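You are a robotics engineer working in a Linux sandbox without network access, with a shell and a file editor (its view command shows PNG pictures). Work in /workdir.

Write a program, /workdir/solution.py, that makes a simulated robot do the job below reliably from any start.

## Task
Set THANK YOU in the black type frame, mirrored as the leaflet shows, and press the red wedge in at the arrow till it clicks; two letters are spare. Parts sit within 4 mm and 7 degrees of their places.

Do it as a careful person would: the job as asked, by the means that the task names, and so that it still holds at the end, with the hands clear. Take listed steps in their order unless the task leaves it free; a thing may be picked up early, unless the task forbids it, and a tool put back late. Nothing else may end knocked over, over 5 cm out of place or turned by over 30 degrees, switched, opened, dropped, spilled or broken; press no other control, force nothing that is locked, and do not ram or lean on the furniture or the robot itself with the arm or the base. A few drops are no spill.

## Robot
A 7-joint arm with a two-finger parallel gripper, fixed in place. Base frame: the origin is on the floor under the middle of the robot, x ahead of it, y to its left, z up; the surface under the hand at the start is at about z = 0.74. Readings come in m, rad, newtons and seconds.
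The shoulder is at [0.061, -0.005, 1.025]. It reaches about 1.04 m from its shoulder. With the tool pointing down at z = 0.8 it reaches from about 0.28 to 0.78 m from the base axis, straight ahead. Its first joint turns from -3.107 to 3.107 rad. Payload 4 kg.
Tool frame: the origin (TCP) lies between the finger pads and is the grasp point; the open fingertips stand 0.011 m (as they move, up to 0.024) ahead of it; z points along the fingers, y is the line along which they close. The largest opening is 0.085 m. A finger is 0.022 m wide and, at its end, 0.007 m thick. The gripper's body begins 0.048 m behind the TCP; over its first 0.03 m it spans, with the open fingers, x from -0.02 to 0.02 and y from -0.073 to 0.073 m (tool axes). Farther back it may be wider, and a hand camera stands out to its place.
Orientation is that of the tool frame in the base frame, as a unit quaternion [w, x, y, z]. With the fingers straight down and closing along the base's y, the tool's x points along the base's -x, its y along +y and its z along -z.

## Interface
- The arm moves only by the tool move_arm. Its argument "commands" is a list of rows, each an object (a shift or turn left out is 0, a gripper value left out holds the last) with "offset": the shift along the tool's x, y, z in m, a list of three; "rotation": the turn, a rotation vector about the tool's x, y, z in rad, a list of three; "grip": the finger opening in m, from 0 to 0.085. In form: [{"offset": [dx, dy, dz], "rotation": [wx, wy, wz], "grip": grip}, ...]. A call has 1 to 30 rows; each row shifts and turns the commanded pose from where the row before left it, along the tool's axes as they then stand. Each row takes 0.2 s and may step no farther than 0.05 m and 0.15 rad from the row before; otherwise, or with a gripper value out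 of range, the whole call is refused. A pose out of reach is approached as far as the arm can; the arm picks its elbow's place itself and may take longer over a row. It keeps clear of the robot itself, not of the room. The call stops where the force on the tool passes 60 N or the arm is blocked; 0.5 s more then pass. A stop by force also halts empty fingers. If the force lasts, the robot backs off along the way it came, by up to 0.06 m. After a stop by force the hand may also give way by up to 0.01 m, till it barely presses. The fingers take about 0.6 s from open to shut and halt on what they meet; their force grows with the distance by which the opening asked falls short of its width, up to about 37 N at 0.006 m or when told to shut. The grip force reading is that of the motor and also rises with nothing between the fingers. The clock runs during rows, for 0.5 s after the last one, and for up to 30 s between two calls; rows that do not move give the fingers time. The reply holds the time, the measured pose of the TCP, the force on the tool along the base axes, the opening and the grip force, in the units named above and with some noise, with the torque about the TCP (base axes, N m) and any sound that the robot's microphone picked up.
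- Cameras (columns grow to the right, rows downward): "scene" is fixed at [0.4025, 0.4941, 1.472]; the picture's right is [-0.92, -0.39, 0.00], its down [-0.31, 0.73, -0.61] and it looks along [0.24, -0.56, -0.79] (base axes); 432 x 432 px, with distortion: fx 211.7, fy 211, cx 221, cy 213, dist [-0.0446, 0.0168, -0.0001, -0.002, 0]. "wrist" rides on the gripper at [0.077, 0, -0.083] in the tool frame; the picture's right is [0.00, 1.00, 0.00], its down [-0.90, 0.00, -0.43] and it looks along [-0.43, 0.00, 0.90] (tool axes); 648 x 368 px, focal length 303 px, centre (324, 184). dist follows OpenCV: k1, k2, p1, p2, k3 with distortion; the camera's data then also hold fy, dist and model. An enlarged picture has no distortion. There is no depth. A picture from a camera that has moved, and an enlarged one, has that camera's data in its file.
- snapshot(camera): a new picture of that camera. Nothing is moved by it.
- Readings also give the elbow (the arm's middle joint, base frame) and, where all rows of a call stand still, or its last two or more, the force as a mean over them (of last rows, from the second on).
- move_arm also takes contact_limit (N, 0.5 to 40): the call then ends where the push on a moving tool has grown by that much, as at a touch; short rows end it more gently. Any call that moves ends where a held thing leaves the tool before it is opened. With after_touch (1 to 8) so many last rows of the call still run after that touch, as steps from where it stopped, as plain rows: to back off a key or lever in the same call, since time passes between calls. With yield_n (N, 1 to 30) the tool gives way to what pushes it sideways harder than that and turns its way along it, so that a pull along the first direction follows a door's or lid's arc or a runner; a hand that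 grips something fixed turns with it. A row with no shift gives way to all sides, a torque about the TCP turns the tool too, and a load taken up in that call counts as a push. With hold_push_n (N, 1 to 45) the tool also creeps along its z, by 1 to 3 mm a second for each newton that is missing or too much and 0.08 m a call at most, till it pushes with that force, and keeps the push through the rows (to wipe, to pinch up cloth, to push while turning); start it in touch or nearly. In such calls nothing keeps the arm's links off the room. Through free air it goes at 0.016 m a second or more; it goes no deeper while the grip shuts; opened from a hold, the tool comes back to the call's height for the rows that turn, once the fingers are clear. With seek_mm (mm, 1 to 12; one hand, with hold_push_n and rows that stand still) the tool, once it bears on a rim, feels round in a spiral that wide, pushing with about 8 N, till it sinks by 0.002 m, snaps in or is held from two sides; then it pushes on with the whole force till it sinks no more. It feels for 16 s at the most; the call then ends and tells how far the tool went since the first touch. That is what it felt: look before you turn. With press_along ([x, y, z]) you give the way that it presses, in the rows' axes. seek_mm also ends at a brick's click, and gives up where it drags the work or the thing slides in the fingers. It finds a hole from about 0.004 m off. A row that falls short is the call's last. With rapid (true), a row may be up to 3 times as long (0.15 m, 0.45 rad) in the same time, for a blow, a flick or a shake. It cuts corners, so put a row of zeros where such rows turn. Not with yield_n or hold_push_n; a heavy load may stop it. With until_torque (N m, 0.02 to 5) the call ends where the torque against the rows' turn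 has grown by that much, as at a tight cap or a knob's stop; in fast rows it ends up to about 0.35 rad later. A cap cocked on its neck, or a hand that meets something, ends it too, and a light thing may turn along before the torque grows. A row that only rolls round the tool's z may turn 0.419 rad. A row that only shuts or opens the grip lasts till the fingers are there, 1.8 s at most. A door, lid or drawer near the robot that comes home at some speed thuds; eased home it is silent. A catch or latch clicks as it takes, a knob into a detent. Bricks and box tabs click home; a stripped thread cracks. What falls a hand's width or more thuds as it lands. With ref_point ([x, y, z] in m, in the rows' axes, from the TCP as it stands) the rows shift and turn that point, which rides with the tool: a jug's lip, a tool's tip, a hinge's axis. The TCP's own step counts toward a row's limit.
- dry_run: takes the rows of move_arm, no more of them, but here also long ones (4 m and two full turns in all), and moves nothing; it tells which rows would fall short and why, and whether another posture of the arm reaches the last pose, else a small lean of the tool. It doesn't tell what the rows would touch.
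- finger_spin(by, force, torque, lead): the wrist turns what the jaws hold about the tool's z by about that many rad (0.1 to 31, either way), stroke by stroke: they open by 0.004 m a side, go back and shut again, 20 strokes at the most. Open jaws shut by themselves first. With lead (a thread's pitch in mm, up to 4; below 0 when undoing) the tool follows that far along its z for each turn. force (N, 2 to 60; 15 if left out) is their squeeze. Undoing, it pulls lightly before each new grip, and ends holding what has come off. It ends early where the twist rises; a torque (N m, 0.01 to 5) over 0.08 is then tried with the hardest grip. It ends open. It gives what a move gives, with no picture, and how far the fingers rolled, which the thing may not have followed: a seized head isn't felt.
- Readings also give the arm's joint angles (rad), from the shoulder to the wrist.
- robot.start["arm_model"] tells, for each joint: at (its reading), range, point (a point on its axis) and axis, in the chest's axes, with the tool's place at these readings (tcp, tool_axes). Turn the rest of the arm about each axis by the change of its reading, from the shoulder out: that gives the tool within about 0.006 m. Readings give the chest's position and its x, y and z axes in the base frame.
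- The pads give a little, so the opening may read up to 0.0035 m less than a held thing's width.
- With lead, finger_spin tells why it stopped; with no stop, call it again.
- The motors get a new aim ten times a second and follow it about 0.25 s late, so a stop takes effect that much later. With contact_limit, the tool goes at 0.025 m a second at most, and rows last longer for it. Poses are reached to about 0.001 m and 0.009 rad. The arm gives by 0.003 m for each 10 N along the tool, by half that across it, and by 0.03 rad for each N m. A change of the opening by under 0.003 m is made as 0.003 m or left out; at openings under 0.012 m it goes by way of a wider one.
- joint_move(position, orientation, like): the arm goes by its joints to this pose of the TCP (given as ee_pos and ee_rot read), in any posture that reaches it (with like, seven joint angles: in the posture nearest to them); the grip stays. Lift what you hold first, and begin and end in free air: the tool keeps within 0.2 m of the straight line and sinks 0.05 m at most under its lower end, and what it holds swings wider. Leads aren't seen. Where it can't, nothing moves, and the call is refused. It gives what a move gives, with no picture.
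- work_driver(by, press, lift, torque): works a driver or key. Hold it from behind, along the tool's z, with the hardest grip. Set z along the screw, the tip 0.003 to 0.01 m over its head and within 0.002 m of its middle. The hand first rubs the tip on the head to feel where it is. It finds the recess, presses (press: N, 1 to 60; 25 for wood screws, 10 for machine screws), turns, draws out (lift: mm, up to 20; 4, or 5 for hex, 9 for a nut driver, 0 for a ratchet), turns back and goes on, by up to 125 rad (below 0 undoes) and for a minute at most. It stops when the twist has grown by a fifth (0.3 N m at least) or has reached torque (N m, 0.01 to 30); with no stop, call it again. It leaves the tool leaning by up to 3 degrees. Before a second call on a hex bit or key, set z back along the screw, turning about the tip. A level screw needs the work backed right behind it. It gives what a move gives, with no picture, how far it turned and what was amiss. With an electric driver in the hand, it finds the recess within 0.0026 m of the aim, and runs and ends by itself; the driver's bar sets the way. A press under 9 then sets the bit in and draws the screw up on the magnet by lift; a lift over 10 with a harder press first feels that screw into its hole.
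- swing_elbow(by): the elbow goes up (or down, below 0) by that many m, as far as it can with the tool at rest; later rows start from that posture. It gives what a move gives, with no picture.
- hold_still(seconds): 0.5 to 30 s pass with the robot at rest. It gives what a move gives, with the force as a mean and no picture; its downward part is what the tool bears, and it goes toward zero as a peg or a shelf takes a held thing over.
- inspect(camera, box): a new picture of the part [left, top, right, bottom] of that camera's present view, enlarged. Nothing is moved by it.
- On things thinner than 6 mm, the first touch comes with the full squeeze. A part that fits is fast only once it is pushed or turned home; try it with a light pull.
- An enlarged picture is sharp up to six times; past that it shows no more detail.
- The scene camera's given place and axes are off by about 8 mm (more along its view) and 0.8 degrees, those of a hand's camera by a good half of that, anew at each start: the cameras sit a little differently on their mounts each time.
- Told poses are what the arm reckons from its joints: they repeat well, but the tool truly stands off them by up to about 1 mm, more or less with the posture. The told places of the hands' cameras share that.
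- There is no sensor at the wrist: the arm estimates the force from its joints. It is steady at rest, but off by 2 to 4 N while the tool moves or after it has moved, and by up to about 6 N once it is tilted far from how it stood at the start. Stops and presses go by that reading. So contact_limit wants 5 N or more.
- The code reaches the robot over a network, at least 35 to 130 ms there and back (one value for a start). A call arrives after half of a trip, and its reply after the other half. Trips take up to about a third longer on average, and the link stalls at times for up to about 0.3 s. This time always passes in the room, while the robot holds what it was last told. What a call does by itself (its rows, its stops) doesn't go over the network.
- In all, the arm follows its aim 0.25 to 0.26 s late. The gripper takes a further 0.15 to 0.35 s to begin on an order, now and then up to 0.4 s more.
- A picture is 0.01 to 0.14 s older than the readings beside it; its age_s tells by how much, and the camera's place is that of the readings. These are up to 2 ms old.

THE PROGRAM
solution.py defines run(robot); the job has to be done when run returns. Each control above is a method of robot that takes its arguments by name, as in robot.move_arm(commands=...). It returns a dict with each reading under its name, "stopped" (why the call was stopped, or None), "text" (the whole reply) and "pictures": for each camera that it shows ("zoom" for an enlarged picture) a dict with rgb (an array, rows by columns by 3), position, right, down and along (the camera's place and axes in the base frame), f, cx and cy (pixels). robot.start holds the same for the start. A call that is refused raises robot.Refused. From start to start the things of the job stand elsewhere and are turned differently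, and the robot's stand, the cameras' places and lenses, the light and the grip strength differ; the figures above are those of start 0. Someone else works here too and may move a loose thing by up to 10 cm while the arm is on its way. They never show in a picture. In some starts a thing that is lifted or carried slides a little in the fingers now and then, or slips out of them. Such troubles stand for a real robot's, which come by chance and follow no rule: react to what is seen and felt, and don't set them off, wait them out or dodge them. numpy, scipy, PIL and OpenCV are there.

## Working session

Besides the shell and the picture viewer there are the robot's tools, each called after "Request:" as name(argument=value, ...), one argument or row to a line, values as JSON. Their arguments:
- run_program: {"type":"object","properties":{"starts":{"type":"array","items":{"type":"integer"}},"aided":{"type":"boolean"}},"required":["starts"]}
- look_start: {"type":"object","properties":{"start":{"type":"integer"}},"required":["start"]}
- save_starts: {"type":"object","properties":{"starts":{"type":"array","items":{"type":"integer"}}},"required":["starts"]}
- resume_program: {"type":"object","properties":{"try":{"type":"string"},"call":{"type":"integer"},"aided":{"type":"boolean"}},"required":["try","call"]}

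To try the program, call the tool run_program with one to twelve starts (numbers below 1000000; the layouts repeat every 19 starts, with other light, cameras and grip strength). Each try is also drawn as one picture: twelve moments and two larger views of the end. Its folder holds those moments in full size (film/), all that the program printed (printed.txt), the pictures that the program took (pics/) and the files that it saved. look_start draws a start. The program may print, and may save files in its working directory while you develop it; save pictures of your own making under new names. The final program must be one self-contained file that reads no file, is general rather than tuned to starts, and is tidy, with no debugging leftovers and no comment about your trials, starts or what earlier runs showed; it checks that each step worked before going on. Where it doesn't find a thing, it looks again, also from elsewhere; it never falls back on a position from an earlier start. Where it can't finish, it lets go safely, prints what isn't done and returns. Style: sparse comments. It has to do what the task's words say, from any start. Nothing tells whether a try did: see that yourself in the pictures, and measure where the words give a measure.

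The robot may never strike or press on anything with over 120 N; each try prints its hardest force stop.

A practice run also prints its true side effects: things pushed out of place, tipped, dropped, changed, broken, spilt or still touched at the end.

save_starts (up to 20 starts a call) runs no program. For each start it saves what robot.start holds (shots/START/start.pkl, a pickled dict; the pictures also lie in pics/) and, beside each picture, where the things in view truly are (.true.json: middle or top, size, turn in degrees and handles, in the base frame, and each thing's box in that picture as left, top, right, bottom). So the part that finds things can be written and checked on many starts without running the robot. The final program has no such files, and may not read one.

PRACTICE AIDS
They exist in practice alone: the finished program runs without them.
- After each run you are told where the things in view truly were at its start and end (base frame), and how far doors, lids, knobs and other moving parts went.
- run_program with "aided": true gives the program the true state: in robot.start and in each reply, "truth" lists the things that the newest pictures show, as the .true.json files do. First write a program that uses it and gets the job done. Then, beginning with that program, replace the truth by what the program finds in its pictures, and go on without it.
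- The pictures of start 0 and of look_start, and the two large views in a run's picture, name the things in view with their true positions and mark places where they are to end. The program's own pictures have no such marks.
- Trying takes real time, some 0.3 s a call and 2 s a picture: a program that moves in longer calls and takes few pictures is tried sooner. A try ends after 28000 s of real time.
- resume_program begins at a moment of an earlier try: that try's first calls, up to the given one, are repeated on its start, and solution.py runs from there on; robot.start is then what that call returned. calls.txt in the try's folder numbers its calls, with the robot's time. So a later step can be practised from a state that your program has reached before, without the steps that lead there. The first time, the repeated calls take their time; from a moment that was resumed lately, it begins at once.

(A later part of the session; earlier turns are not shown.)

```bash
cd /workdir; cat src/d_recognise.py; 
```

```text
# ---------------------------------------------------------------- recognition

REDNESS = {"block": (-0.35, 0.15), "bar": (0.04, 0.5), "wedge": (0.45, 9)}
GOOD = 0.42
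SQUARE_TURNS = Rotation.create_group("O").as_matrix().round()


def white_balance(rgb):
    """Gains that give the mat its usual green."""
    pixels = rgb.reshape(-1, 3) + 4.0
    green = pixels[(pixels[:, 1] > 1.35 * pixels[:, 0]) & (pixels[:, 1] > 40)]
    if len(green) < 2000:
        return np.ones(3)
    return np.exp([-0.58, 0, -0.16]) / np.median(green / green[:, 1:2], axis=0)


def stencil(outlines, angle, half, scale):
    """Outlines in mm, turned and drawn on the grid that plane() gives."""
    w, h = (2 * round(v / scale) + 1 for v in half)
    image = np.zeros((4 * h, 4 * w), np.uint8)
    spin = turn(angle * EZ)[:2, :2]
    shapes = [(np.array(o) @ spin.T * MM / scale * 4 + [2 * w - 0.5, 2 * h - 0.5]) for o in outlines]
    cv2.fillPoly(image, [s.round().astype(np.int32) for s in shapes], 255)
    return cv2.resize(image, (w, h), interpolation=cv2.INTER_AREA).astype(np.float32) / 255


def rectangle(half):
    return [(x * half[0] / MM, y * half[1] / MM) for x, y in ((1, 1), (1, -1), (-1, -1), (-1, 1))]


TURNED_GLYPHS = [(kind, a, stencil(outlines, a, (0.016, 0.016), MM)) for kind, outlines in GLYPHS.items()
                 for a in np.radians(np.arange(0, 180 if kind in SAME_UPSIDE_DOWN else 360, 10))]
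FACES = {kind: stencil(outlines, 0, (0.011, 0.014), MM / 2) for kind, outlines in GLYPHS.items()}


def ink(view, points):
    return np.clip((view.tones(points)[0] - 0.08) / 0.25, 0, 1).astype(np.float32)


def skin(kind, T, view, blockers):
    """The visible points of a grid over the part's faces."""
    half, points = half_size(kind), []
    for axis, sign in itertools.product(range(3), (-1, 1)):
        if sign * unit(view.eye - T[:3, 3]) @ T[:3, axis] > 0.25:
            spans = [[sign] if k == axis else np.linspace(-0.75, 0.75, 5) for k in range(3)]
            points += itertools.product(*spans)
    points = carry(T, np.array(points) * half)
    return points[view.sees(points, blockers)]


def likeness(views, kind, T, blockers):
    """How well the colours bear out a part in this pose, from 0 to 1."""
    marks = []
    for view in views:
        if kind in GLYPHS:
            grid = plane(T @ pose(p=(0, 0, BLOCK[2] + RELIEF * 0.6)), (0.011, 0.014), MM / 2)
            seen = view.covers(grid, blockers)
            if seen.mean() > 0.6 and unit(view.eye - T[:3, 3]) @ T[:3, 2] > 0.3:
                a, b = ink(view, grid)[seen], FACES[kind][seen]
                marks.append(max(0, np.mean((a - a.mean()) * (b - b.mean())) / (a.std() * b.std() + 0.01)))
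        else:
            red = view.tones(skin(kind, T, view, blockers))[0]
            if len(red) > 10:
                marks.append(np.mean((red > REDNESS[kind][0]) & (red < REDNESS[kind][1])))
    return np.mean(marks) if marks else 0.0


class Part:
    def __init__(self, kind, T, score=0.0):
        self.kind, self.T, self.score = kind, T, score
        self.slot = None

    @property
    def centre(self):
        return self.T[:3, 3]

    @property
    def solid(self):
        return solid(self.kind, self.T)


def judge(views, kind, T, blockers, **options):
    T, found = fit(views, kind, T, blockers, **options)
    return Part(kind, T, found * likeness(views, kind, T, blockers))


def best(parts):
    return max(parts, key=lambda part: part.score)


def rise(kind, R):
    """Height of a part's centre over what it rests on."""
    return -min(corners(b)[:, 2].min() for b in solid(kind, pose(R)))


def top_side(R):
    """The axis of a part that points up the most, in its own frame."""
    k = abs(R[2, :3]).argmax()
    return np.eye(3)[k] * np.sign(R[2, k])


def levelled(R, top):
    """R, turned the least so that its axis top points straight up."""
    return Rotation.align_vectors([EZ], [R[:3, :3] @ top])[0].as_matrix() @ R[:3, :3]


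def read_glyph(view, point, ground, blockers):
    grid = plane(pose(p=view.lift(point, ground + 2 * BLOCK[2] + RELIEF)), (0.024, 0.024))
    patch, guesses = ink(view, grid), {}
    for kind, angle, template in TURNED_GLYPHS:
        _, mark, _, (x, y) = cv2.minMaxLoc(cv2.matchTemplate(patch, template, cv2.TM_CCOEFF_NORMED))
        if mark > guesses.get(kind, (-1,))[0]:
            guesses[kind] = mark, kind, pose(turn(angle * EZ), grid[y + 16, x + 16] - (BLOCK[2] + RELIEF) * EZ)
    ranked = sorted(guesses.values(), key=lambda g: -g[0])[:3]
    return best(judge([view], kind, T, blockers, reaches=(2.5, 2, 1.5, 1.2, 1)) for _, kind, T in ranked)


def read_shape(views, kind, point, yaws, ground, blockers):
    """Tries a plain solid lying on each of its faces."""
    lying = {"bar": ((0, 0, 0), (1, 0, 0)), "wedge": ((0, 0, 0), (1, 0, 0), (-1, 0, 0), (2, 0, 0), (0, 1, 0)),
             "block": ((2, 0, 0), (1, 0, 0), (0, 1, 0))}[kind]
    tried = []
    for quarter, yaw in itertools.product(lying, yaws):
        R = turn(yaw * EZ) @ turn(np.array(quarter) * np.pi / 2)
        T = pose(R, views[0].lift(point, ground + rise(kind, R)))
        tried.append(judge(views, kind, T, blockers, reaches=(7, 5, 3, 2), give=FLAT))
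    tried.sort(key=lambda part: -part.score)
    return best(judge(views, kind, part.T, blockers, reaches=(6, 4, 3, 2, 1.2, 1)) for part in tried[:4])


def polish(views, part, blockers, rounds):
    """Fits again from disturbed poses, for a part that leans on something."""
    random = np.random.default_rng(len(views))
    for _ in range(rounds):
        if part.score > 0.7:
            break
        T = nudged(part.T, random.normal(size=6) * ([3 * MM] * 3 + [0.25] * 3))
        part = best([part, judge(views, part.kind, T, blockers, reaches=(6, 4, 3, 2, 1.2, 1))])
    return part


def right_way_up(views, part, blockers):
    """Chooses among the turns of a bar, wedge or blank block that look nearly alike."""
    turns = [R for R in SQUARE_TURNS if R[0, 0] == 1]
    if part.kind == "block":
        turns = {tuple(abs(R).ravel()): R for R in SQUARE_TURNS}.values()
    same, *others = (judge(views, part.kind, part.T @ pose(R), blockers, reaches=(3, 2, 1.5, 1, 0.8))
                     for R in (np.eye(3), *turns))
    return best(others) if best(others).score > same.score + 0.02 else same


def blobs(mask, grid, opening, least):
    """Pixels, middle, direction and length of each patch of a mask."""
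    kernel = cv2.getStructuringElement(cv2.MORPH_ELLIPSE, (opening, opening))
    count, labels, stats, _ = cv2.connectedComponentsWithStats(
        cv2.morphologyEx(mask.astype(np.uint8), cv2.MORPH_OPEN, kernel))
    for i in range(1, count):
        if stats[i, cv2.CC_STAT_AREA] >= least:
            pixels = labels == i
            points = grid[pixels]
            axes = np.linalg.eigh(np.cov(points.T))[1]
            lo, hi = np.percentile(points @ axes, [1, 99], axis=0)
            yield pixels, axes @ (lo + hi) / 2, heading(axes[:, 2]), (hi - lo)[2]


def local_mean(values, mask, sigma=25):
    blurred = cv2.GaussianBlur(np.dstack([values * mask, mask]).astype(np.float32), (0, 0), sigma)
    return blurred[..., 0] / (blurred[..., 1] + 1e-6)


def paper_share(views, points):
    """For each point, the share of the views of it in which it looks like white paper."""
    seen, paper = np.array([view.sees(points) for view in views]), []
    for view in views:
        red, blue, bright = view.tones(points)
        paper.append((abs(red) < 0.15) & (blue > -0.13) & (bright > 4))
    return (seen & paper).sum(0) / np.maximum(seen.sum(0), 1)


def spot_frame(view, grid):
    """A first guess at the frame's pose: a grey ring with a red arrow, on a coloured ground."""
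    red, blue, _ = view.tones(grid)
    grey = (np.where((abs(red) < 0.22) & (blue > -0.07), 1, -1) * view.covers(grid)).astype(np.float32)
    guesses = []
    for angle in np.radians(np.arange(0, 180, 4)):
        ring, rim = (stencil([rectangle(a), rectangle(b)], angle, (0.124, 0.124), 2 * MM)
                     for a, b in ((OUTER, INNER), (OUTER + 0.014, OUTER + 0.002)))
        response = cv2.filter2D(grey, -1, (ring / ring.sum() - rim / rim.sum()) / 2, borderType=cv2.BORDER_CONSTANT)
        _, mark, _, (x, y) = cv2.minMaxLoc(response)
        guesses += [(mark, pose(turn(angle * EZ), grid[y, x] - WALL * EZ))]
    mark, T = max(guesses, key=lambda g: g[0])
    arrow = plane(pose(p=(0, -0.061, WALL)), (0.008, 0.006))
    redness, T = max(((np.mean(view.tones(carry(S, arrow))[0] > 0.4), S) for S in (T, T @ pose(turn(np.pi * EZ)))),
                     key=lambda g: g[0])
    return T if mark > 0.55 and redness > 0.1 else None
```

```bash
cd /workdir; cat src/e_bench.py
```

```text
# ---------------------------------------------------------------- the bench: what lies where

class Bench:
    def __init__(self, robot):
        self.robot, self.arm = robot, Arm(robot)
        self.lens, self.balance, self.biases = LENS, np.ones(3), []
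        self.frame = None
        self.mat = pose(turn(-np.pi / 2 * EZ), (0.6, 0, TABLE_Z + 2 * MAT[2]))
        self.leaflet = []
        self.parts, self.suspects, self.dismissed = [], [], []
        self.load = None        # the held part's kind and its pose in the tool frame

    @property
    def level(self):
        return self.mat[2, 3]

    def loose(self, kind):
        return [part for part in self.parts if part.kind == kind and part.slot is None]

    def things(self, but=None):
        boxes = [b for part in self.parts if part is not but for b in part.solid]
        return boxes + self.leaflet + ([] if self.frame is None else frame_solid(self.frame))

    def furniture(self):
        x, y, z = MAT
        return [box(self.mat, (-x, x), (-y, y), (-2 * z, 0)), box(self.mat, (-1, 1), (-1, 1), (-0.2, -2 * z))]

    def over_frame(self, point):
        return (abs(carry(inv(self.frame), point)[:2]) < OUTER).all()

    def ground(self, point):
        if self.frame is not None and (abs(carry(inv(self.frame), point)[:2]) < INNER).all():
            return self.frame[2, 3]
        return self.level - (0 if (abs(carry(inv(self.mat), point)[:2]) < MAT[:2]).all() else 2 * MAT[2])

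    def moving_solid(self, T):
        boxes = hand_solid(T, self.arm.gap)
        return boxes + (solid(self.load[0], T @ self.load[1]) if self.load else [])

    def above(self, T, boxes, direction=EZ):
        """T, moved until the boxes that ride with it clear everything that lies on the mat."""
        low = min(corners(b)[:, 2].min() for b in boxes)
        return shifted(T, direction / direction[2] * max(0, self.level + 0.04 - low))

    def route(self, goal):
        """Poses that lead to the goal clear of everything and with little strain."""
        arm = self.arm
        start = arm.aim
        obstacles = self.things() + [box(self.mat, (-1, 1), (-1, 1), (-0.2, 0.029))]
        bearing = (heading(start[:3, 3]) + heading(goal[:3, 3])) / 2
        routes = [[goal]]
        for z in max(start[2, 3], goal[2, 3]) + np.array([0.02, 0.08]):
            routes.append([shifted(T, (z - T[2, 3]) * EZ) for T in (start, goal)] + [goal])
        for radius, upright in itertools.product((0.6, 0.52), (False, True)):
            hub = radius * np.array([np.cos(bearing), np.sin(bearing), 0]) + (self.level + 0.17) * EZ
            yaws = [hand_angles(T)[0] - heading(T[:3, 3]) + bearing for T in (start, goal)]
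            axes = [hand(yaw, *(hand_angles(T)[1:] * (not upright))) for yaw, T in zip(yaws, (start, goal))]
            routes.append([pose(R, hub) for R in axes] + [goal])

        def fault(route):
            poses = [T for a, b in zip([start] + route, route) for T in arm.path(a, b)]
            room = min(clearance(self.moving_solid(T), obstacles) for T in poses)
            return max(0, 5 * MM - room) / MM + max(0, max(map(arm.strain, poses)) - 1.1)

        faults = []
        for route in routes:
            faults.append(fault(route))
            if faults[-1] == 0:
                break
        if min(faults) > 5:
            raise Trouble("no free way")
        return routes[int(np.argmin(faults))]

    def travel(self, goal, grip=None):
        arm = self.arm
        for _ in range(2):
            arm.go(*self.route(goal), grip=grip, pause=1)
            arm.raise_elbow()
            off, angle = apart(arm.at, goal)
            if off < 0.006 and angle < 0.04 and not arm.flipped():
                return
            arm.unwind()
        raise Trouble("the arm falls short")

    # ------------------------------------------------------------ looking

    def snap(self, target=None, zoom=1):
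        if zoom == 1:
            picture = self.robot.snapshot(camera="wrist")["pictures"]["wrist"]
        else:
            known = self.robot.start["pictures"]["wrist"]
            size = np.array(known["rgb"].shape[1::-1])
            x, y, z = carry(inv(self.arm.at @ self.lens), target)
            half = size / 2 / zoom
            middle = np.clip(np.array([x, y]) / z * known["f"] + (known["cx"], known["cy"]), half, size - half)
            picture = self.robot.inspect(camera="wrist", box=[*(middle - half).tolist(), *(middle + half).tolist()])
            picture = picture["pictures"]["zoom"]
        axes = Rotation.from_matrix(np.array([picture[k] for k in ("right", "down", "along")]).T)
        told = pose(axes.as_matrix(), picture["position"]) @ inv(LENS)
        self.biases.append(np.r_[(self.arm.at - told)[:3, 3], rotvec(self.arm.at @ inv(told))])
        return picture, told, self.arm.gap

    def develop(self, picture, told, gap):
        """A view placed in the same coordinates as the arm's own readings."""
        return View(picture, nudged(told, np.mean(self.biases[:12], axis=0)), self.lens, gap, self.balance)

    def view(self, target=None, zoom=1):
        return self.develop(*self.snap(target, zoom))

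    def aimed(self, target, distance, R):
        return pose(R, target - R @ (self.lens[:3, 3] + self.lens[:3, 2] * distance))

    def face(self, target, distance, direction=-EZ):
        """Takes the camera to where it sees the target as nearly along direction as the arm can."""
        arm, options = self.arm, []
        for yaw, tilt, d in itertools.product(np.arange(-8, 9) * 0.3, np.arange(-3, 8) * 0.15,
                                              (distance, distance + 0.05)):
            T = self.aimed(target, d, hand(heading(target) + yaw, tilt))
            off = np.arccos(np.clip((T @ self.lens)[:3, 2] @ unit(direction), -1, 1))
            turning = abs(hand_angles(T) - hand_angles(arm.aim)).sum()
            options.append((off + 0.05 * turning + 4 * (d - distance), T))
        obstacles = self.things() + [box(self.mat, (-1, 1), (-1, 1), (-0.2, 0.029))]
        for _, T in sorted(options, key=lambda option: option[0]):
            if (arm.strain(T) < 0.75 and clearance(hand_solid(T, 0.085), obstacles) > 0.012
                    and not hidden((T @ self.lens)[:3, 3], target[None], self.leaflet)[0]):
                return self.travel(T, grip=None if self.load else 0.085)
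        raise Trouble("no place to look from")

    def find_frame(self):
        places = [(0.58, y) for y in (0, -0.22, 0.22)] + [(0.5, y) for y in (0.35, 0, -0.35)]
        for x, y in places if self.frame is None else [self.frame[:2, 3]] + places:
            target = np.array([x, y, self.level])
            self.face(target, 0.32)
            view = self.view()
            view.balance = self.balance = white_balance(view.rgb)
            guess = spot_frame(view, plane(pose(p=target + (PLATE + WALL) * EZ), (0.24, 0.36), 2 * MM))
            if guess is not None:
                return guess, view
        raise Trouble("the frame is not to be seen")

    def feel_height(self, point):
        """Touches the surface at a point with the shut fingertips."""
        arm = self.arm
        T = pose(hand(hand_angles(arm.aim)[0]), point + tip_length(0) * EZ)
        self.travel(shifted(T, 0.04 * EZ), grip=0)
        if arm.move(shifted(T, -0.02 * EZ), step=0.005, contact_limit=7):
            raise Trouble("the fingertips meet nothing")
        arm.go(shifted(arm.aim, -2.5 * MM * EZ), pause=1)
        z = arm.at[2, 3] - tip_length(0) + 0.5 * MM       # the fingers give this much
        arm.go(shifted(T, 0.04 * EZ))
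        return z

    def calibrate(self):
        guess, _ = self.find_frame()
        guess[2, 3] = self.feel_height(guess[:3, 3])
        bearing, shots = heading(guess[:3, 3]), []
        for yaw, tilt, distance, aside in ((-1.57, 0, 0.2, 0), (-1.57, 0.7, 0.21, 0), (0, 0.1, 0.25, 0.11),
                                           (0, 0.1, 0.25, -0.11), (1.57, 0.7, 0.21, 0), (1.57, 0, 0.2, 0)):
            self.travel(self.aimed(guess[:3, 3] + aside * EY, distance, hand(bearing + yaw, tilt)), grip=0.085)
            shots.append(self.snap())
        lens, frame, miss = calibrate([self.develop(*shot) for shot in shots], guess)
        if miss > 0.25 * MM:
            raise Trouble("the views of the frame disagree")
        self.lens, self.frame = lens, frame
        self.mat = pose(self.mat[:3, :3], frame[:3, 3] - PLATE * EZ)
        self.leaflet = [leaflet_solid(self.mat @ pose(p=(0, MAT[1] + 0.01, -2 * MAT[2])), 0.3)]

    def map_bench(self, views):
        """Measures the mat and the foot of the leaflet behind it."""
        grid = plane(self.mat, (0.6, 0.35))
        green = np.any([(v.tones(grid)[0] < -0.35) & v.covers(grid) for v in views], axis=0)
        pixels = max(blobs(green, grid, 7, 1000), key=lambda blob: blob[0].sum())[0]
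        middle, (w, h), angle = cv2.minAreaRect(grid[pixels][:, :2].astype(np.float32))
        yaw = np.radians(angle) + (np.pi / 2 if h > w else 0)
        self.mat = pose(turn((yaw % np.pi - np.pi) * EZ), (*middle, self.level))
        best_mark = 0.3
        for y, yaw in itertools.product(np.arange(5, 50, 1.5) * MM, np.arange(-4, 5) * 0.008):
            foot = self.mat @ pose(turn(yaw * EZ), (0, MAT[1] + y, -2 * MAT[2]))
            strips = [carry(foot, [[(x, *across) for x in np.arange(-150, 151) * 2 * MM]]) for across in
                      ((-2.5 * MM, 0), 3 * MM * np.array([np.sin(LEAN), np.cos(LEAN)]))]
            before, margin = (paper_share(views, strip[0]) for strip in strips)
            marks = np.convolve(margin - before, np.ones(int(LEAFLET / MM)), "same") * MM / LEAFLET
            if marks.max() > best_mark:
                best_mark = marks.max()
                self.leaflet = [leaflet_solid(foot @ pose(p=(marks.argmax() - 150) * 2 * MM * EX), LEAFLET + 0.008)]

    def survey(self, attempt):
        direction = [-EZ, EX / 2 - EZ, EY / 2 - EZ, -EY / 2 - EZ][attempt % 4]
        views, shift = [], 0.05 * (attempt % 2)
        for x, y in ((-0.3, 0.08), (0, 0.08), (0.3, 0.08), (0.3, -0.15), (0, -0.15), (-0.3, -0.15)):
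            self.face(carry(self.mat, (x * (1 + 4 * shift), y - shift, 0)), 0.3, direction)
            views.append(self.view())
        if attempt == 0:
            self.map_bench(views)
        self.suspects, self.dismissed = [], []
        for view in views:
            self.observe(view)

    def rested(self, views, part, blockers):
        """The same part, set flat on what is under it if the pictures agree with that."""
        R = levelled(part.T, top_side(part.T))
        z = self.ground(part.centre) + rise(part.kind, R)
        grounds = {self.ground(point) for point in corners(Box(part.T, half_size(part.kind) + 2 * MM))}
        if part.kind == "bar" and len(grounds) == 1 and clearance(part.solid, blockers) > 4 * MM:
            flat = best(judge(views, "bar", pose(R, view.lift(part.centre, z)), blockers, give=FLAT) for view in views)
            return flat if flat.score > 0.65 * part.score else part
        if abs(z - part.centre[2]) > (0.012 if len(views) == 1 else 0.004):
            return part
        flat = judge(views, part.kind, pose(R, views[-1].lift(part.centre, z)), blockers, reaches=(2, 1.2, 1),
                     give=FLAT)
        tilt = apart(pose(R), pose(part.T[:3, :3]))[1]
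        agrees = flat.score > 0.8 * part.score if len(views) == 1 else tilt < 0.04
        return flat if agrees else part

    def observe(self, view):
        """Brings the list of loose parts up to date with one picture."""
        for part in [part for part in self.parts if part.slot is None]:
            others = self.things(part)
            if view.sees(corners(part.solid[0]), others)[CORNERS @ part.T[2, :3] > 0].all():
                again = judge([view], part.kind, part.T, others)
                if again.score < 0.3:
                    self.parts.remove(part)
        self.suspects = [s for s in self.suspects if not view.sees(s[1][None], self.things())[0]]
        grid = plane(self.mat, (0.53, 0.32))
        red, blue, bright = view.tones(grid)

        def unexplained():
            known = [Box(T, half + 2.5 * MM) for part in self.parts for T, half in part.solid]
            return view.covers(grid, known + self.leaflet + self.arrow())

        for pixels, middle, yaw, length in list(blobs((red > 0.13) & unexplained(), grid, 3, 50)):
            ground, blockers, shade = self.ground(view.lift(middle, self.level + 0.015)), self.things(), np.median(red[pixels])
            if shade > 0.55 and pixels.sum() > 450:
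                part = read_shape([view], "wedge", middle, [yaw], ground, blockers)
            elif length > 0.11:
                part = read_shape([view], "bar", middle, [yaw], ground, blockers)
            elif length < 0.045:
                part = read_glyph(view, middle, ground, blockers)
            else:
                continue
            whole = view.sees(corners(part.solid[0])).mean() > 0.7
            taken = any(np.linalg.norm(other.centre - part.centre) < 0.012 for other in self.parts)
            if part.score > GOOD and whole and not taken:
                self.parts.append(self.rested([view], part, blockers))
        free = unexplained() & view.covers(grid, [Box(T, half + 3 * MM) for T, half in frame_solid(self.frame)[1:]])
        border = (abs(carry(inv(self.mat), grid)[..., :2]) - MAT[:2]).max(-1)
        table = free & (border > 0.008)
        warmth, odd = red - 1.55 * blue, np.zeros_like(table)
        for _ in range(2):
            contrast = (warmth - local_mean(warmth, table & ~odd) + 0.3 * (local_mean(bright, table & ~odd) - bright))
            odd = table & (contrast > 0.09)
        odd |= free & (border < -0.003) & (red > -0.3) & ((blue < -0.15) | (red > 0.13))
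        for pixels, middle, _, length in blobs(odd, grid, 11, 200):
            point = view.lift(middle, self.ground(middle) + 0.012)
            listed = [s[1] for s in self.suspects] + self.dismissed
            if length < 0.16 and all(np.linalg.norm(point - other) > 0.03 for other in listed):
                on_table = table[pixels].mean() > 0.5
                self.suspects.append((np.median(contrast[pixels]) if on_table else 1, point))
        self.suspects.sort(key=lambda suspect: suspect[0])

    def arrow(self):
        return [box(self.frame, (-0.013, 0.013), (-0.071, -0.051), (WALL - MM, WALL))]

    def nearest(self, point, within):
        near = [part for part in self.parts if part.slot is None and np.linalg.norm(part.centre - point) < within]
        return min(near, key=lambda part: np.linalg.norm(part.centre - point), default=None)

    def has_room(self, part):
        return clearance(part.solid[:1], self.things(part) + self.furniture()) > -5 * MM

    def look_round(self, point):
        self.face(point, 0.3)
        self.observe(self.view())

    def examine(self, point, expected=None):
        """A close look at what lies at a point. Gives the part there, if any, and the views of it."""
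        zoom = 2.2 if expected and expected.kind in GLYPHS else 1.5
        self.face(point, 0.21)
        views = [self.view(point, zoom)]
        self.parts = [part for part in self.parts if part is not expected]
        self.observe(views[0])
        seen = self.nearest(point, 0.025)
        if seen and seen.kind in GLYPHS and seen.score > 0.6:
            return seen, views
        tries = [part for part in (seen, expected) if part]
        self.parts += [expected] if expected else []
        along = unit(tries[0].T[:3, 0] * (1, 1, 0) + 1e-3 * EX) if tries else EX
        for side in (1, -1):
            self.face(point, 0.2, side * along + np.cross(EZ, along) / 4 - 1.3 * EZ)
            views.append(self.view(point, zoom))
        self.parts = [part for part in self.parts if part not in tries]
        blockers, ground = self.things(), self.ground(point)
        tries = [polish(views, judge(views, p.kind, p.T, blockers), blockers, 25) for p in tries]
        if not any(p.score > 0.55 and self.has_room(p) for p in tries):
            guesses = [read_glyph(views[0], point, ground, blockers)]
            guesses += [read_shape(views, kind, point, np.arange(8) * np.pi / 8, ground, blockers)
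                        for kind in ("block", "bar", "wedge")]
            tries += [polish(views, judge(views, p.kind, p.T, blockers), blockers, 25) for p in guesses]
        part = max(tries, key=lambda p: p.score * self.has_room(p))
        if part.kind not in GLYPHS:
            part = right_way_up(views, part, blockers)
        if part.kind == "block" and part.score > GOOD and self.has_room(part):
            part = self.inked_side(views, part, blockers)
        if part.score < GOOD or not self.has_room(part):
            self.dismissed.append(point)
            return None, views
        part = self.rested(views, part, blockers)
        self.parts.append(part)
        return part, views

    def inked_side(self, views, part, blockers):
        """Turns a blank block's pose so that its z points to the side with the letter."""
        choices = []
        for T in (part.T, part.T @ pose(turn(np.pi * EX))):
            face = T @ pose(p=(BLOCK[2] + RELIEF / 2) * EZ)
            seen_from = list(views)
            if abs(T[2, 2]) < 0.6:
                self.face(face[:3, 3], 0.2, -T[:3, 2] - 0.8 * EZ)
                seen_from.append(self.view(face[:3, 3], 2.2))
            square, view = max(((unit(v.eye - face[:3, 3]) @ T[:3, 2], v) for v in seen_from), key=lambda s: s[0])
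            choices.append((ink(view, plane(face, (0.008, 0.011))).mean() if square > 0.25 else 0.15, T))
        part = Part("block", max(choices, key=lambda choice: choice[0])[1], part.score)
        if part.T[2, 2] > 0.6:
            read = read_glyph(views[0], part.centre + 0.012 * EZ, part.centre[2] - BLOCK[2], blockers)
            return polish(views, judge(views, read.kind, read.T, blockers), blockers, 25)
        return part

    def find(self, kind):
        """A loose part of this kind, or a block whose letter does not show, seen from close by."""
        surveys = 0
        for _ in range(40):
            known = self.loose(kind) or (self.loose("block") if kind in GLYPHS else [])
            if known:
                expected = min(known[::-1], key=lambda part: (not self.over_frame(part.centre),
                                                             self.arm.strain(pose(hand(0), part.centre))))
                part, views = self.examine(expected.centre, expected)
                if part is not None and (part.kind == kind or part.kind == "block" and kind in GLYPHS):
                    return part, views
                if not self.loose(kind):
                    self.look_round(expected.centre)
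            elif self.suspects:
                self.examine(self.suspects.pop()[1])
            elif surveys < 4:
                surveys += 1
                self.survey(surveys)
            else:
                break
        raise GivingUp(f"{kind} is not to be found")

    def fit_frame(self, views, start, **options):
        held = solid(self.load[0], views[-1].tool @ self.load[1]) if self.load else []
        blockers = [Box(T, half + MM) for part in self.parts for T, half in part.solid] + held
        return fit(views, "frame", start, blockers, **options)

    def anchor(self, view):
        """Takes the arm's error out of a view's place by the frame that it shows."""
        seen, found = self.fit_frame([view], self.frame, give=LEVEL)
        if found > 0.6:
            view.camera = self.frame @ inv(seen) @ view.camera

    def track_frame(self, views):
        """Follows the frame, which is loose on the mat; tells how far it has moved."""
        frame, found = self.fit_frame(views, self.frame, give=FLAT)
        if found < 0.8:
            starts = [shifted(self.frame, (x, y, 0)) for x, y in itertools.product((-0.006, 0, 0.006), repeat=2)]
            frame, found = max((self.fit_frame(views, T, give=FLAT) for T in starts), key=lambda f: f[1])
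        if found < 0.5 and self.fit_frame(views[-1:], frame, give=LEVEL)[1] < 0.5:
            guess, view = self.find_frame()
            frame, found = fit([view], "frame", guess, reaches=(6, 4, 3, 2, 1.2), give=FLAT)
        change, distance = frame @ inv(self.frame), apart(frame, self.frame)[0]
        for part in self.parts:
            if part.slot is not None:
                part.T = change @ part.T
        self.frame = frame
        return distance
```

```bash
cd /workdir; cat src/f_handling.py src/g_job.py
```

```text
# ---------------------------------------------------------------- taking, turning over and putting down

PAD = 11 * MM       # half the width of a finger
DEPTH = {"bar": 6.5 * MM, "wedge": 8 * MM}
Grasp = namedtuple("Grasp", "cost T width opening up top")


def turns_needed(kind, top):
    """Quarter turns that a part with this side up still needs; a bar is too long to roll directly."""
    if kind == "bar":
        return int(abs(top) @ (1, 2, 0))
    return int(1 - top[2])


class Handler(Bench):
    def grasps(self, part, purpose, along=0.0):
        """Free and reachable grasps, the best first: to 'set' in the frame, 'turn' over or 'move'."""
        R, half, found = part.T[:3, :3], half_size(part.kind), []
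        obstacles = self.things(part) + self.furniture()
        tilts = {"set": [0], "turn": [-0.65, -0.785, 0.785, 0.92], "move": np.arange(-6, 7) * 0.15}[purpose]
        for axis, sign, tilt in itertools.product(range(3), (1, -1), tilts):
            if half[axis] > 0.035 or abs(R[2, axis]) > 0.72:
                continue
            top = top_side(R * (np.arange(3) != axis))
            y, up = sign * R[:, axis], R @ top
            x = np.cross(up, y)
            axes, height = np.c_[x, y, -up] @ turn(tilt * EY), half @ abs(top)
            tip, new_top = top * max(2.5 * MM + PAD * abs(np.sin(tilt)) - height, -3 * MM), top
            if purpose == "set":
                if axis != 1 or turns_needed(part.kind, top):
                    continue
                tip = top * (height - DEPTH.get(part.kind, 6.5 * MM))
            elif purpose == "turn":
                new_top = (-np.sign(tilt) * x @ R).round()
                if turns_needed(part.kind, new_top) >= turns_needed(part.kind, top):
                    continue
                tip = tip + new_top * max(2.5 * MM + PAD * np.cos(tilt) - half @ abs(new_top), -3 * MM)
            width = 2 * half[axis]
            for raised, spare in itertools.product(np.arange(0, 16, 1.5) * MM, (11 * MM, 5 * MM)):
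                T = pose(axes, carry(part.T, tip + along * EX) + raised * up - tip_length(width) * axes[:, 2])
                hover = self.above(T, hand_solid(T, width) + part.solid, up)
                strain = max(self.arm.strain(T), self.arm.strain(hover))
                if strain > 1 or tip @ top + raised - PAD * abs(np.sin(tilt)) > height - 3 * MM:
                    break
                swept = [b for t in (0, 0.25, 0.6, 1) for b in hand_solid(T + t * (hover - T), width + spare)]
                room = min(clearance(swept, obstacles), clearance(hand_solid(T, width)[:4], obstacles))
                if room > 1.2 * MM and clearance(swept, self.leaflet) > 5 * MM:
                    cost = (strain ** 2 + 0.5 * abs(tilt) * (purpose == "move") + raised / 0.01 + 0.3 * (spare < 0.01)
                            + 0.04 * abs(hand_angles(T) - hand_angles(self.arm.aim)).sum() - 60 * min(room, 0.005))
                    found.append(Grasp(cost, T, width, width + spare, up, new_top))
                    break
        return sorted(found, key=lambda grasp: grasp.cost)

    def next_grasps(self, part):
        return self.grasps(part, "turn" if turns_needed(part.kind, top_side(part.T)) else "set")

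    def free_place(self, kind, held, top, gap, near, but=None):
        """Where on the mat to put a held part down, with that side up and ready for its next step."""
        obstacles = self.things(but) + [Box(pose(p=s[1]), np.full(3, 0.02)) for s in self.suspects if s[0] == 1]
        base = levelled(np.eye(3), top) if top[2] > -1 else turn(np.pi * EX)
        options = []
        for x, y, yaw in itertools.product(np.arange(-11, 12) * 0.03, np.arange(-5, 4) * 0.025,
                                           np.arange(12) * np.pi / 6):
            T = self.mat @ pose(turn(yaw * EZ) @ base, (x, y, rise(kind, base)))
            reach = abs(np.linalg.norm(T[:2, 3]) - 0.56)
            options.append((3 * reach + np.linalg.norm(T[:3, 3] - near) + 0.15 * abs((T @ inv(held))[:2, 2] @ unit(T[:2, 3])), T))
        options.sort(key=lambda option: option[0])
        for room, ease in ((0.025, 0.5), (0.012, 0.9)):
            for _, T in options:
                boxes, tool = solid(kind, T), T @ inv(held)
                if ((abs(carry(inv(self.mat), corners(boxes[0]))[:, :2]) < MAT[:2] - 0.012).all()
                        and self.arm.strain(tool) < ease and clearance(boxes, obstacles) > room
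                        and clearance(hand_solid(tool, gap), obstacles) > room / 3
                        and clearance(hand_solid(tool, gap)[2:], self.furniture()) > 3 * MM):
                    after, kept = Part(kind, T), self.parts
                    self.parts = [part for part in kept if part is not but]
                    ready = any(self.arm.strain(g.T) < ease and g.opening - g.width > 0.01
                                for g in self.next_grasps(after))
                    self.parts = kept
                    if ready:
                        return T
        return None

    def holding(self, width):
        return abs(self.arm.gap - width) < 3.2 * MM and self.arm.reply["grasp_force"] > 6

    def take(self, part, views, grasp):
        arm = self.arm
        hover = self.above(grasp.T, hand_solid(grasp.T, grasp.width), grasp.up)
        self.travel(hover, grip=grasp.opening)
        view, blockers = self.view(part.centre, 1.4 if part.kind == "bar" else 2.5), self.things(part)
        both = views + [view]
        now = self.rested(both, judge(both, part.kind, part.T, blockers, reaches=(3, 2, 1.2, 1)), blockers)
        alone = judge([view], part.kind, now.T, blockers, reaches=(1,))
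        if alone.score < 0.3 or apart(now.T, part.T)[0] > 0.006:
            raise Trouble(f"{part.kind} is no longer where it was")
        T = now.T @ inv(part.T) @ grasp.T
        part.T = now.T
        arm.settle(shifted(T, grasp.up * 0.016))
        arm.go(T, step=0.005, contact_limit=8)
        if apart(arm.at, T)[0] > 2 * MM:
            raise Trouble(f"the fingers do not get down round {part.kind}")
        arm.grip(max(0, grasp.width - 0.01))
        if not self.holding(grasp.width):
            raise Trouble(f"the fingers missed {part.kind}")
        held = inv(arm.at) @ part.T
        rolled = part.kind == "bar" and (arm.gap - BAR[1:].sum()) * (grasp.width - BAR[1:].sum()) < 0
        held = held @ pose(turn(rolled * np.pi / 2 * EX))
        k = abs(held[1, :3]).argmax()
        square = Rotation.align_vectors([EY * np.sign(held[1, k])], [held[:3, k]])[0].as_matrix()
        self.load = part.kind, pose(square @ held[:3, :3], held[:3, 3] * (1, 0, 1))
        self.parts.remove(part)
        arm.go(self.above(arm.aim, self.moving_solid(arm.aim), grasp.up), step=0.015)
        if rolled:
            raise Trouble("the bar lay on another side than it seemed to")

    def check_load(self):
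        """Measures how the part sits in the fingers."""
        kind, held = self.load
        if not self.holding(2 * half_size(kind) @ abs(held[1, :3])):
            raise Trouble(f"{kind} has slipped out")
        view = self.view(carry(self.arm.at, held[:3, 3]), {"bar": 1, "wedge": 2}.get(kind, 3.2))
        options = dict(give=PINCHED, axes=view.tool[:3, :3])
        T, found = fit([view], kind, view.tool @ held, reaches=(2, 1.2, 1), **options)
        if found < 0.7:
            starts = [view.tool @ nudged(held, np.array([x * MM, 0, z * MM, 0, pitch, 0]))
                      for x, z, pitch in itertools.product((-4, 0, 4), (0, 4), (-0.3, 0, 0.3))]
            slid = max((fit([view], kind, start, **options) for start in starts), key=lambda f: f[1])
            if slid[1] > found + 0.08:
                T, found = slid
        if found < 0.35:
            raise Trouble(f"{kind} is not to be seen in the fingers")
        seen, sight = inv(view.tool) @ T, unit(held[:3, 3] - self.lens[:3, 3])
        off, angle = apart(seen, held)
        if np.linalg.norm(np.cross(sight, (seen - held)[:3, 3])) > 1.2 * MM or off > 3 * MM or angle > 0.035:
            self.load = kind, seen

    def let_go(self, spare):
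        """Opens, rises clear and gives the part, noted where it was left."""
        arm, (kind, held) = self.arm, self.load
        part = Part(kind, arm.at @ held)
        arm.grip(arm.gap + spare)
        self.load = None
        self.parts.append(part)
        clear = max(0, corners(part.solid[0])[:, 2].max() - self.level - 0.028)
        arm.go(shifted(self.above(arm.aim, self.moving_solid(arm.aim)), clear * EZ), step=0.015, pause=1)
        return part

    def put_down(self, place):
        arm = self.arm
        T = place @ inv(self.load[1])
        self.travel(self.above(T, self.moving_solid(T)))
        self.check_load()
        T = place @ inv(self.load[1])
        arm.settle(shifted(T, 0.03 * EZ))
        arm.move(shifted(T, -0.3 * MM * EZ), step=0.005, contact_limit=7)
        if arm.at[2, 3] > T[2, 3] + 4 * MM or not self.holding(arm.gap):
            raise Trouble(f"{self.load[0]} does not get down to the mat")
        return self.let_go(0.01)

    def relocate(self, part, views):
        """One step towards a part that stands upright and in the open; tells whether there was a way."""
        spots = (0, 0.02, -0.02, 0.04, -0.04) if part.kind == "bar" else (0,)
        for along, purpose in itertools.product(spots, ("turn", "move")):
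            for grasp in self.grasps(part, purpose, along)[:4]:
                place = self.free_place(part.kind, inv(grasp.T) @ part.T, grasp.top, grasp.width + 0.01,
                                        part.centre, part)
                if place is not None:
                    self.take(part, views, grasp)
                    self.put_down(place)
                    return True
        return False

    def shove(self, part):
        """Pushes a part with the shut fingertips to where there is more room round it."""
        obstacles, points, options = self.things(part), corners(part.solid[0]), []
        ways = [s * unit(axis * (1, 1, 0)) for axis in part.T[:3, :3].T if abs(axis[2]) < 0.75 for s in (1, -1)]
        for way, distance in itertools.product(ways, (0.012, 0.025, 0.05)):
            track = [solid(part.kind, shifted(part.T, way * distance * t + 2 * MM * EZ))[0] for t in (0.3, 0.6, 1)]
            if clearance(track, obstacles) < -1.5 * MM or self.ground(track[-1].T[:3, 3]) < self.ground(part.centre):
                continue
            behind = part.centre + way * (((points - part.centre) @ way).min() - 0.017)
            for aside, quarter, dip in itertools.product((0, 7, -7), range(4), (9, 6, 3)):
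                tip = behind * (1, 1, 0) + np.cross(EZ, way) * aside * MM + (points[:, 2].max() - dip * MM) * EZ
                start = pose(hand(heading(way) + quarter * np.pi / 2), tip + tip_length(0) * EZ)
                end = shifted(start, way * (distance + 0.008))
                swept = [b for t in (0, 0.3, 0.6, 1) for b in hand_solid(start + t * (end - start), 0)]
                strain = max(self.arm.strain(start), self.arm.strain(end))
                if strain < 1 and clearance(swept, obstacles + self.furniture()) > 1.5 * MM:
                    gain = distance + min(clearance(track[-1:], obstacles), 0.02)
                    options.append((strain + abs(aside) / 10 - dip / 6 - 40 * gain, start, end, way * distance))
        if not options:
            raise Trouble(f"{part.kind} cannot be taken where it lies")
        _, start, end, shift = min(options, key=lambda option: option[0])
        self.travel(self.above(start, hand_solid(start, 0)), grip=0)
        self.arm.go(start, end, step=0.004, contact_limit=8)
        part.T = shifted(part.T, shift)
        self.arm.go(self.above(end, hand_solid(end, 0)), step=0.015)

    def prepare(self, part, views):
        """Turns or moves a part that cannot be set as it lies; if it is hemmed in, makes room first."""
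        if self.relocate(part, views):
            return
        gaps = {other: clearance(other.solid, part.solid) for other in self.parts
                if other is not part and other.slot is None and other.kind not in SPARE}
        for other in sorted(gaps, key=gaps.get):
            if gaps[other] < 0.02:
                other, views = self.examine(other.centre, other)
                if other is None or self.relocate(other, views):
                    return
        self.shove(part)

    def recover(self):
        """After a mishap: leaves the hand empty and clear of everything."""
        arm = self.arm
        arm.move(pause=2)
        if self.load:
            kind, held = self.load
            if arm.gap > 0.008 and arm.reply["grasp_force"] > 6:
                arm.go(self.above(arm.aim, self.moving_solid(arm.aim)), step=0.01)
                place = self.free_place(kind, held, top_side(arm.at @ held), arm.gap + 0.01, arm.at[:3, 3])
                T = arm.aim if place is None else place @ inv(held)
                self.travel(self.above(T, self.moving_solid(T)))
                arm.move(shifted(T, -0.003 * EZ), step=0.005, contact_limit=7)
                self.let_go(0.01)
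            self.load = None
        elif arm.reply["grasp_force"] > 6:
            arm.grip(arm.gap + 0.006)
        arm.move(self.above(arm.aim, self.moving_solid(arm.aim)), step=0.01)


# ---------------------------------------------------------------- the job

RELEASE = 4.5 * MM      # how far the fingers open in the frame
Slot = namedtuple("Slot", "kind x y")


def slots():
    """The parts' places in the frame, in the leaflet's order."""
    y, out = INNER[1], []
    for row in ROWS:
        out += [Slot(kind, (i - 2) * 2 * BLOCK[0], y - BLOCK[1]) for i, kind in enumerate(row)]
        y -= 2 * BLOCK[1]
        out.append(Slot("bar", 0, y - BAR[1]))
        y -= 2 * BAR[1]
    return out + [Slot("wedge", 0, (y - INNER[1]) / 2)]


SLOTS = slots()


class Setter(Handler):
    def in_frame(self, part):
        return inv(self.frame) @ part.T

    def misfit(self, part, slot):
        """How far a part is from its place: the shift in the frame's axes, and the angle."""
        T = self.in_frame(part)
        turns = [np.eye(3)] + [turn(np.pi * EZ)] * (slot.kind in SAME_UPSIDE_DOWN)
        turns += [R @ turn(np.pi * EX) for R in turns if slot.kind == "bar"]
        return (T[:3, 3] - (slot.x, slot.y, half_size(slot.kind)[2]),
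                min(np.linalg.norm(rotvec(T[:3, :3] @ R)) for R in turns))

    def tool_for(self, x, y, z, pitch=0.0):
        """The tool pose that holds the load at x, y in the frame, z over its floor."""
        kind, held = self.load
        turns = [np.eye(3)] + [turn(np.pi * EZ)] * (kind in SAME_UPSIDE_DOWN)
        if kind == "bar" and held[2, 2] > 0:
            turns = [R @ turn(np.pi * EX) for R in turns]
        poses = [self.frame @ pose(turn(pitch * EY) @ R, (x, y, z + half_size(kind)[2])) @ inv(held) for R in turns]
        return min(poses, key=lambda T: abs(hand_angles(T)[0] - hand_angles(self.arm.aim)[0]))

    def hover(self, x, y):
        """Brings the load over the frame, and measures both again."""
        for _ in range(3):
            self.travel(self.tool_for(x, y, 0.035))
            self.check_load()
            if self.track_frame([self.view()]) < 3 * MM:
                break
        tool = self.tool_for(x, y, 0)
        tips = min(corners(b)[:, 2].min() for b in finger_solid(tool, self.arm.gap)[:2]) - self.frame[2, 3]
        if tool[2, 2] > -np.cos(0.25) or tips > 2 * half_size(self.load[0])[2] - 2.5 * MM:
            raise Trouble(f"{self.load[0]} has slid too far in the fingers")

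    def lowest(self, x, y):
        """How low the load can go at this place with room for the fingers to open."""
        obstacles = frame_solid(self.frame) + [b for p in self.set_parts() if p.slot.y > y + 5 * MM for b in p.solid]
        for z in np.arange(0, 9, 0.5) * MM:
            if clearance(finger_solid(self.tool_for(x, y, z), self.arm.gap), obstacles) > 0.8 * MM:
                return z
        raise Trouble(f"no room for the fingers beside {self.load[0]}")

    def lower(self, *goals):
        self.arm.go(*goals, step=0.003, contact_limit=8, pause=1)
        if self.arm.at[2, 3] - goals[-1][2, 3] > 4 * MM:
            raise Trouble(f"{self.load[0]} does not go down")

    def insert_block(self, slot):
        """Lowers a block beside its place, then slides it against its neighbour and the row's back."""
        row = [part for part in self.set_parts() if part.slot.y == slot.y]
        x, y = (2 * len(row) + 1) * BLOCK[0] - INNER[0], slot.y
        ends = [carry(inv(self.frame), corners(part.solid[0]))[:, 0].max() + BLOCK[0] for part in row]
        entry = max([x] + ends) + 4 * MM
        self.hover(entry, y - 3 * MM)
        z = self.lowest(x, y)
        over_wall = entry + BLOCK[0] > INNER[0] - 4 * MM
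        slide = WALL + 2.5 * MM if over_wall else z + 1.5 * MM
        self.arm.settle(self.tool_for(entry, y - 3 * MM, 0.027))
        self.lower(self.tool_for(entry, y - 3 * MM, slide))
        self.arm.go(self.tool_for(x - 1.3 * MM, y - 3 * MM, slide), step=0.003)
        if over_wall:
            self.lower(self.tool_for(x - 0.5 * MM, y - 3 * MM, z + 1.5 * MM))
        self.lower(self.tool_for(x - 0.5 * MM, y + 0.7 * MM, z + 1.5 * MM), self.tool_for(x, y, z))
        self.let_go(RELEASE)

    def insert_bar(self, slot):
        """Dips one end in and slides it against the side, so that the other end clears."""
        y, pitch = max(slot.y - 0.02, BAR[1] + 3.5 * MM - INNER[1]), -0.07
        self.hover(4 * MM, y)
        z = self.lowest(0, y)
        self.arm.settle(self.tool_for(4 * MM, y, 0.03, pitch))
        self.lower(self.tool_for(4 * MM, y, WALL - MM, pitch))
        self.arm.go(self.tool_for(-3 * MM, y, WALL - MM, pitch), step=0.002)
        self.lower(self.tool_for(-3 * MM, y, max(z, 5 * MM), pitch / 2), self.tool_for(-MM, y, z))
        self.let_go(RELEASE)

    def insert_wedge(self, slot):
        self.arm.clicked = False
        self.hover(slot.x, slot.y)
        view, ways = self.view(), (self.load[1], self.load[1] @ pose(turn(np.pi * EX)))
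        marks = [fit([view], "wedge", view.tool @ held, give=PINCHED, axes=view.tool[:3, :3])[1] for held in ways]
        if marks[1] > marks[0] + 0.05:
            self.load = "wedge", ways[1]
            raise Trouble("the wedge is upside down")
        self.arm.settle(self.tool_for(slot.x, slot.y, 0.02))
        self.arm.move(self.tool_for(slot.x, slot.y, self.lowest(slot.x, slot.y)), step=0.003, contact_limit=8)
        self.let_go(RELEASE)

    def fingertips(self, x, y, z):
        """The tool pose with the shut fingertips at this point of the frame, their flats facing along y."""
        poses = [self.frame @ pose(hand(yaw), (x, y, z + tip_length(0))) for yaw in (0, np.pi)]
        return min(poses, key=lambda T: abs(hand_angles(T)[0] - hand_angles(self.arm.aim)[0]))

    def push_bar(self, part, slot):
        """Closes the bar up against the row behind it."""
        arm, finger, z = self.arm, 7 * MM, WALL + 1.3 * MM
        start = carry(inv(self.frame), corners(part.solid[0]))[:, 1].min() - finger - 3 * MM
        end = slot.y - BAR[1] - finger
        self.travel(self.fingertips(0, start, 0.04), grip=0)
        arm.settle(self.fingertips(0, start, 0.028))
        arm.go(self.fingertips(0, start, z), step=0.004, contact_limit=8)
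        arm.go(self.fingertips(0, end + 2.5 * MM, z), step=0.002, pause=1)
        arm.go(self.fingertips(0, end - 2 * MM, z), self.fingertips(0, end - 2 * MM, 0.04), step=0.01)

    def press_wedge(self, part):
        """Presses on the wedge, harder if need be, until it clicks."""
        arm, (x, y, _) = self.arm, self.in_frame(part)[:3, 3]
        self.travel(self.fingertips(x, y, 0.045), grip=0)
        arm.settle(self.fingertips(x, y, 0.033))
        for depth in (0.013, 0.02):
            arm.move(self.fingertips(x, y, 2 * WEDGE[2] - depth), step=0.002, pause=2)
            if arm.clicked or arm.reply["stopped"]:
                break
        arm.go(self.fingertips(x, y, 0.045), step=0.01)

    def remeasure(self, views, part):
        """A part in the frame, sought where it was and at its place, flat on the floor or not."""
        others, R = self.things(part), levelled(part.T, top_side(part.T))
        flat = pose(R, (*part.centre[:2], self.frame[2, 3] + rise(part.kind, R)))
        starts = [shifted(flat, self.frame[:3, 1] * d * MM) for d in (0, -2, 2)]
        if part.slot:
            starts.append(pose(R, carry(self.frame, (part.slot.x, part.slot.y, rise(part.kind, R)))))
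        give = LEVEL if part.kind in GLYPHS else FLAT
        flat = best(judge(views, part.kind, T, others, reaches=(3, 2, 1.2, 1), give=give) for T in starts)
        give = UNROLLED if part.kind == "bar" else FREE
        free = best(judge(views, part.kind, T, others, reaches=(3, 2, 1.2, 1), give=give, axes=T[:3, :3])
                    for T in (part.T, flat.T))
        now = free if free.score > flat.score + 0.1 and (flat.score < 0.4 or not part.slot) else flat
        part.T, part.score = now.T, now.score

    def measure(self, views):
        for part in self.parts[::-1]:
            if self.over_frame(part.centre):
                self.remeasure(views, part)
        self.parts = [part for part in self.parts if part.score > 0.3 or not self.over_frame(part.centre)]
        for part in self.parts:
            part.slot = None
        for slot in SLOTS:
            slack = {"bar": (3, 24, 3), "wedge": (4, 3, 9)}.get(slot.kind, (11, 6, 3))
            fitting = [part for part in self.parts if self.seated(part, slot, np.array(slack) * MM, 0.2)]
            if not fitting:
                break
            fitting[0].slot = slot

    def set_parts(self):
        return [part for part in self.parts if part.slot]

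    def seated(self, part, slot, slack=3.2 * MM, skew=0.1):
        shift, angle = self.misfit(part, slot)
        return part.kind == slot.kind and part.score > 0.3 and (abs(shift) < slack).all() and angle < skew

    def review(self):
        """Works out how many places, from the first on, hold their parts well enough to go on."""
        target, views = carry(self.frame, (0, 0, 0.015)), []
        for side in (-1, 1):
            self.face(target, 0.19, self.frame[:3, :3] @ (side * 0.4, 0.35, -1))
            views.append(self.view(target, 1.2))
        self.track_frame(views)
        for view in views:
            self.anchor(view)
        self.measure(views)
        known = list(self.parts)
        self.observe(views[0])
        if known != self.parts:
            self.measure(views)

    def fill(self, slot):
        """One go at a place; it may end with a part only turned over or brought nearer."""
        part, views = self.find(slot.kind)
        grasps = self.grasps(part, "set") if part.kind == slot.kind else []
        if not grasps:
            return self.prepare(part, views)
        self.take(part, views, grasps[0])
        {"bar": self.insert_bar, "wedge": self.insert_wedge}.get(slot.kind, self.insert_block)(slot)
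        self.review()

    def clear_out(self, stray):
        part, views = self.examine(stray.centre, stray)
        if part is not None:
            self.prepare(part, views)

    def step(self):
        """Does the next thing that the forme needs."""
        placed = sorted(self.set_parts(), key=lambda part: SLOTS.index(part.slot))
        last = placed[-1] if placed else None
        strays = [part for part in self.parts if not part.slot and self.over_frame(part.centre)]
        if last and last.kind == "wedge":
            if not self.arm.clicked:
                self.press_wedge(last)
            self.review()
        elif len(strays) > 1 or strays and strays[0].kind not in (SLOTS[len(placed)].kind, "block"):
            self.clear_out(max(strays, key=lambda part: part.centre[2] + 0.1 * self.in_frame(part)[0, 3]))
        elif last and last.kind == "bar" and not self.seated(last, last.slot, (3 * MM, 1.3 * MM, 3 * MM), 0.025):
            self.push_bar(last, last.slot)
            self.review()
        else:
            self.fill(SLOTS[len(placed)])

    def done(self):
        placed = self.set_parts()
        return len(placed) == len(SLOTS) and self.arm.clicked and all(self.seated(p, p.slot) for p in placed)

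    def get_bearings(self):
        for attempt in range(3):
            try:
                self.calibrate()
                return self.survey(0)
            except Trouble as trouble:
                if attempt == 2:
                    raise GivingUp(str(trouble))
                self.recover()

    def set_all(self):
        self.get_bearings()
        goes, upset = [0] * (len(SLOTS) + 1), None
        while not self.done():
            count = len(self.set_parts())
            goes[count] += 1
            if goes[count] > (4 if count == len(SLOTS) else 16):
                raise GivingUp("no more headway")
            try:
                if upset is not None:
                    self.recover()
                    self.review()
                    self.dismissed = []
                    self.look_round(upset)
                    upset = None
                else:
                    self.step()
            except Trouble as trouble:
                print(f"Trying again: {trouble}")
                upset = np.r_[self.arm.at[:2, 3], self.level] if upset is None else upset

    def report(self):
        placed = {part.slot for part in self.set_parts() if self.seated(part, part.slot)}
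        missing = [slot.kind for slot in SLOTS if slot not in placed]
        if missing:
            print("Not set:", ", ".join(missing))
        if not self.arm.clicked:
            print("The wedge has not clicked in.")


def run(robot):
    setter = Setter(robot)
    try:
        setter.set_all()
        print("THANK YOU is set and the wedge has clicked in.")
    except (GivingUp, robot.Refused) as reason:
        print(f"Stopping: {reason}")
        with contextlib.suppress(Trouble, robot.Refused):
            setter.recover()
        setter.report()
```

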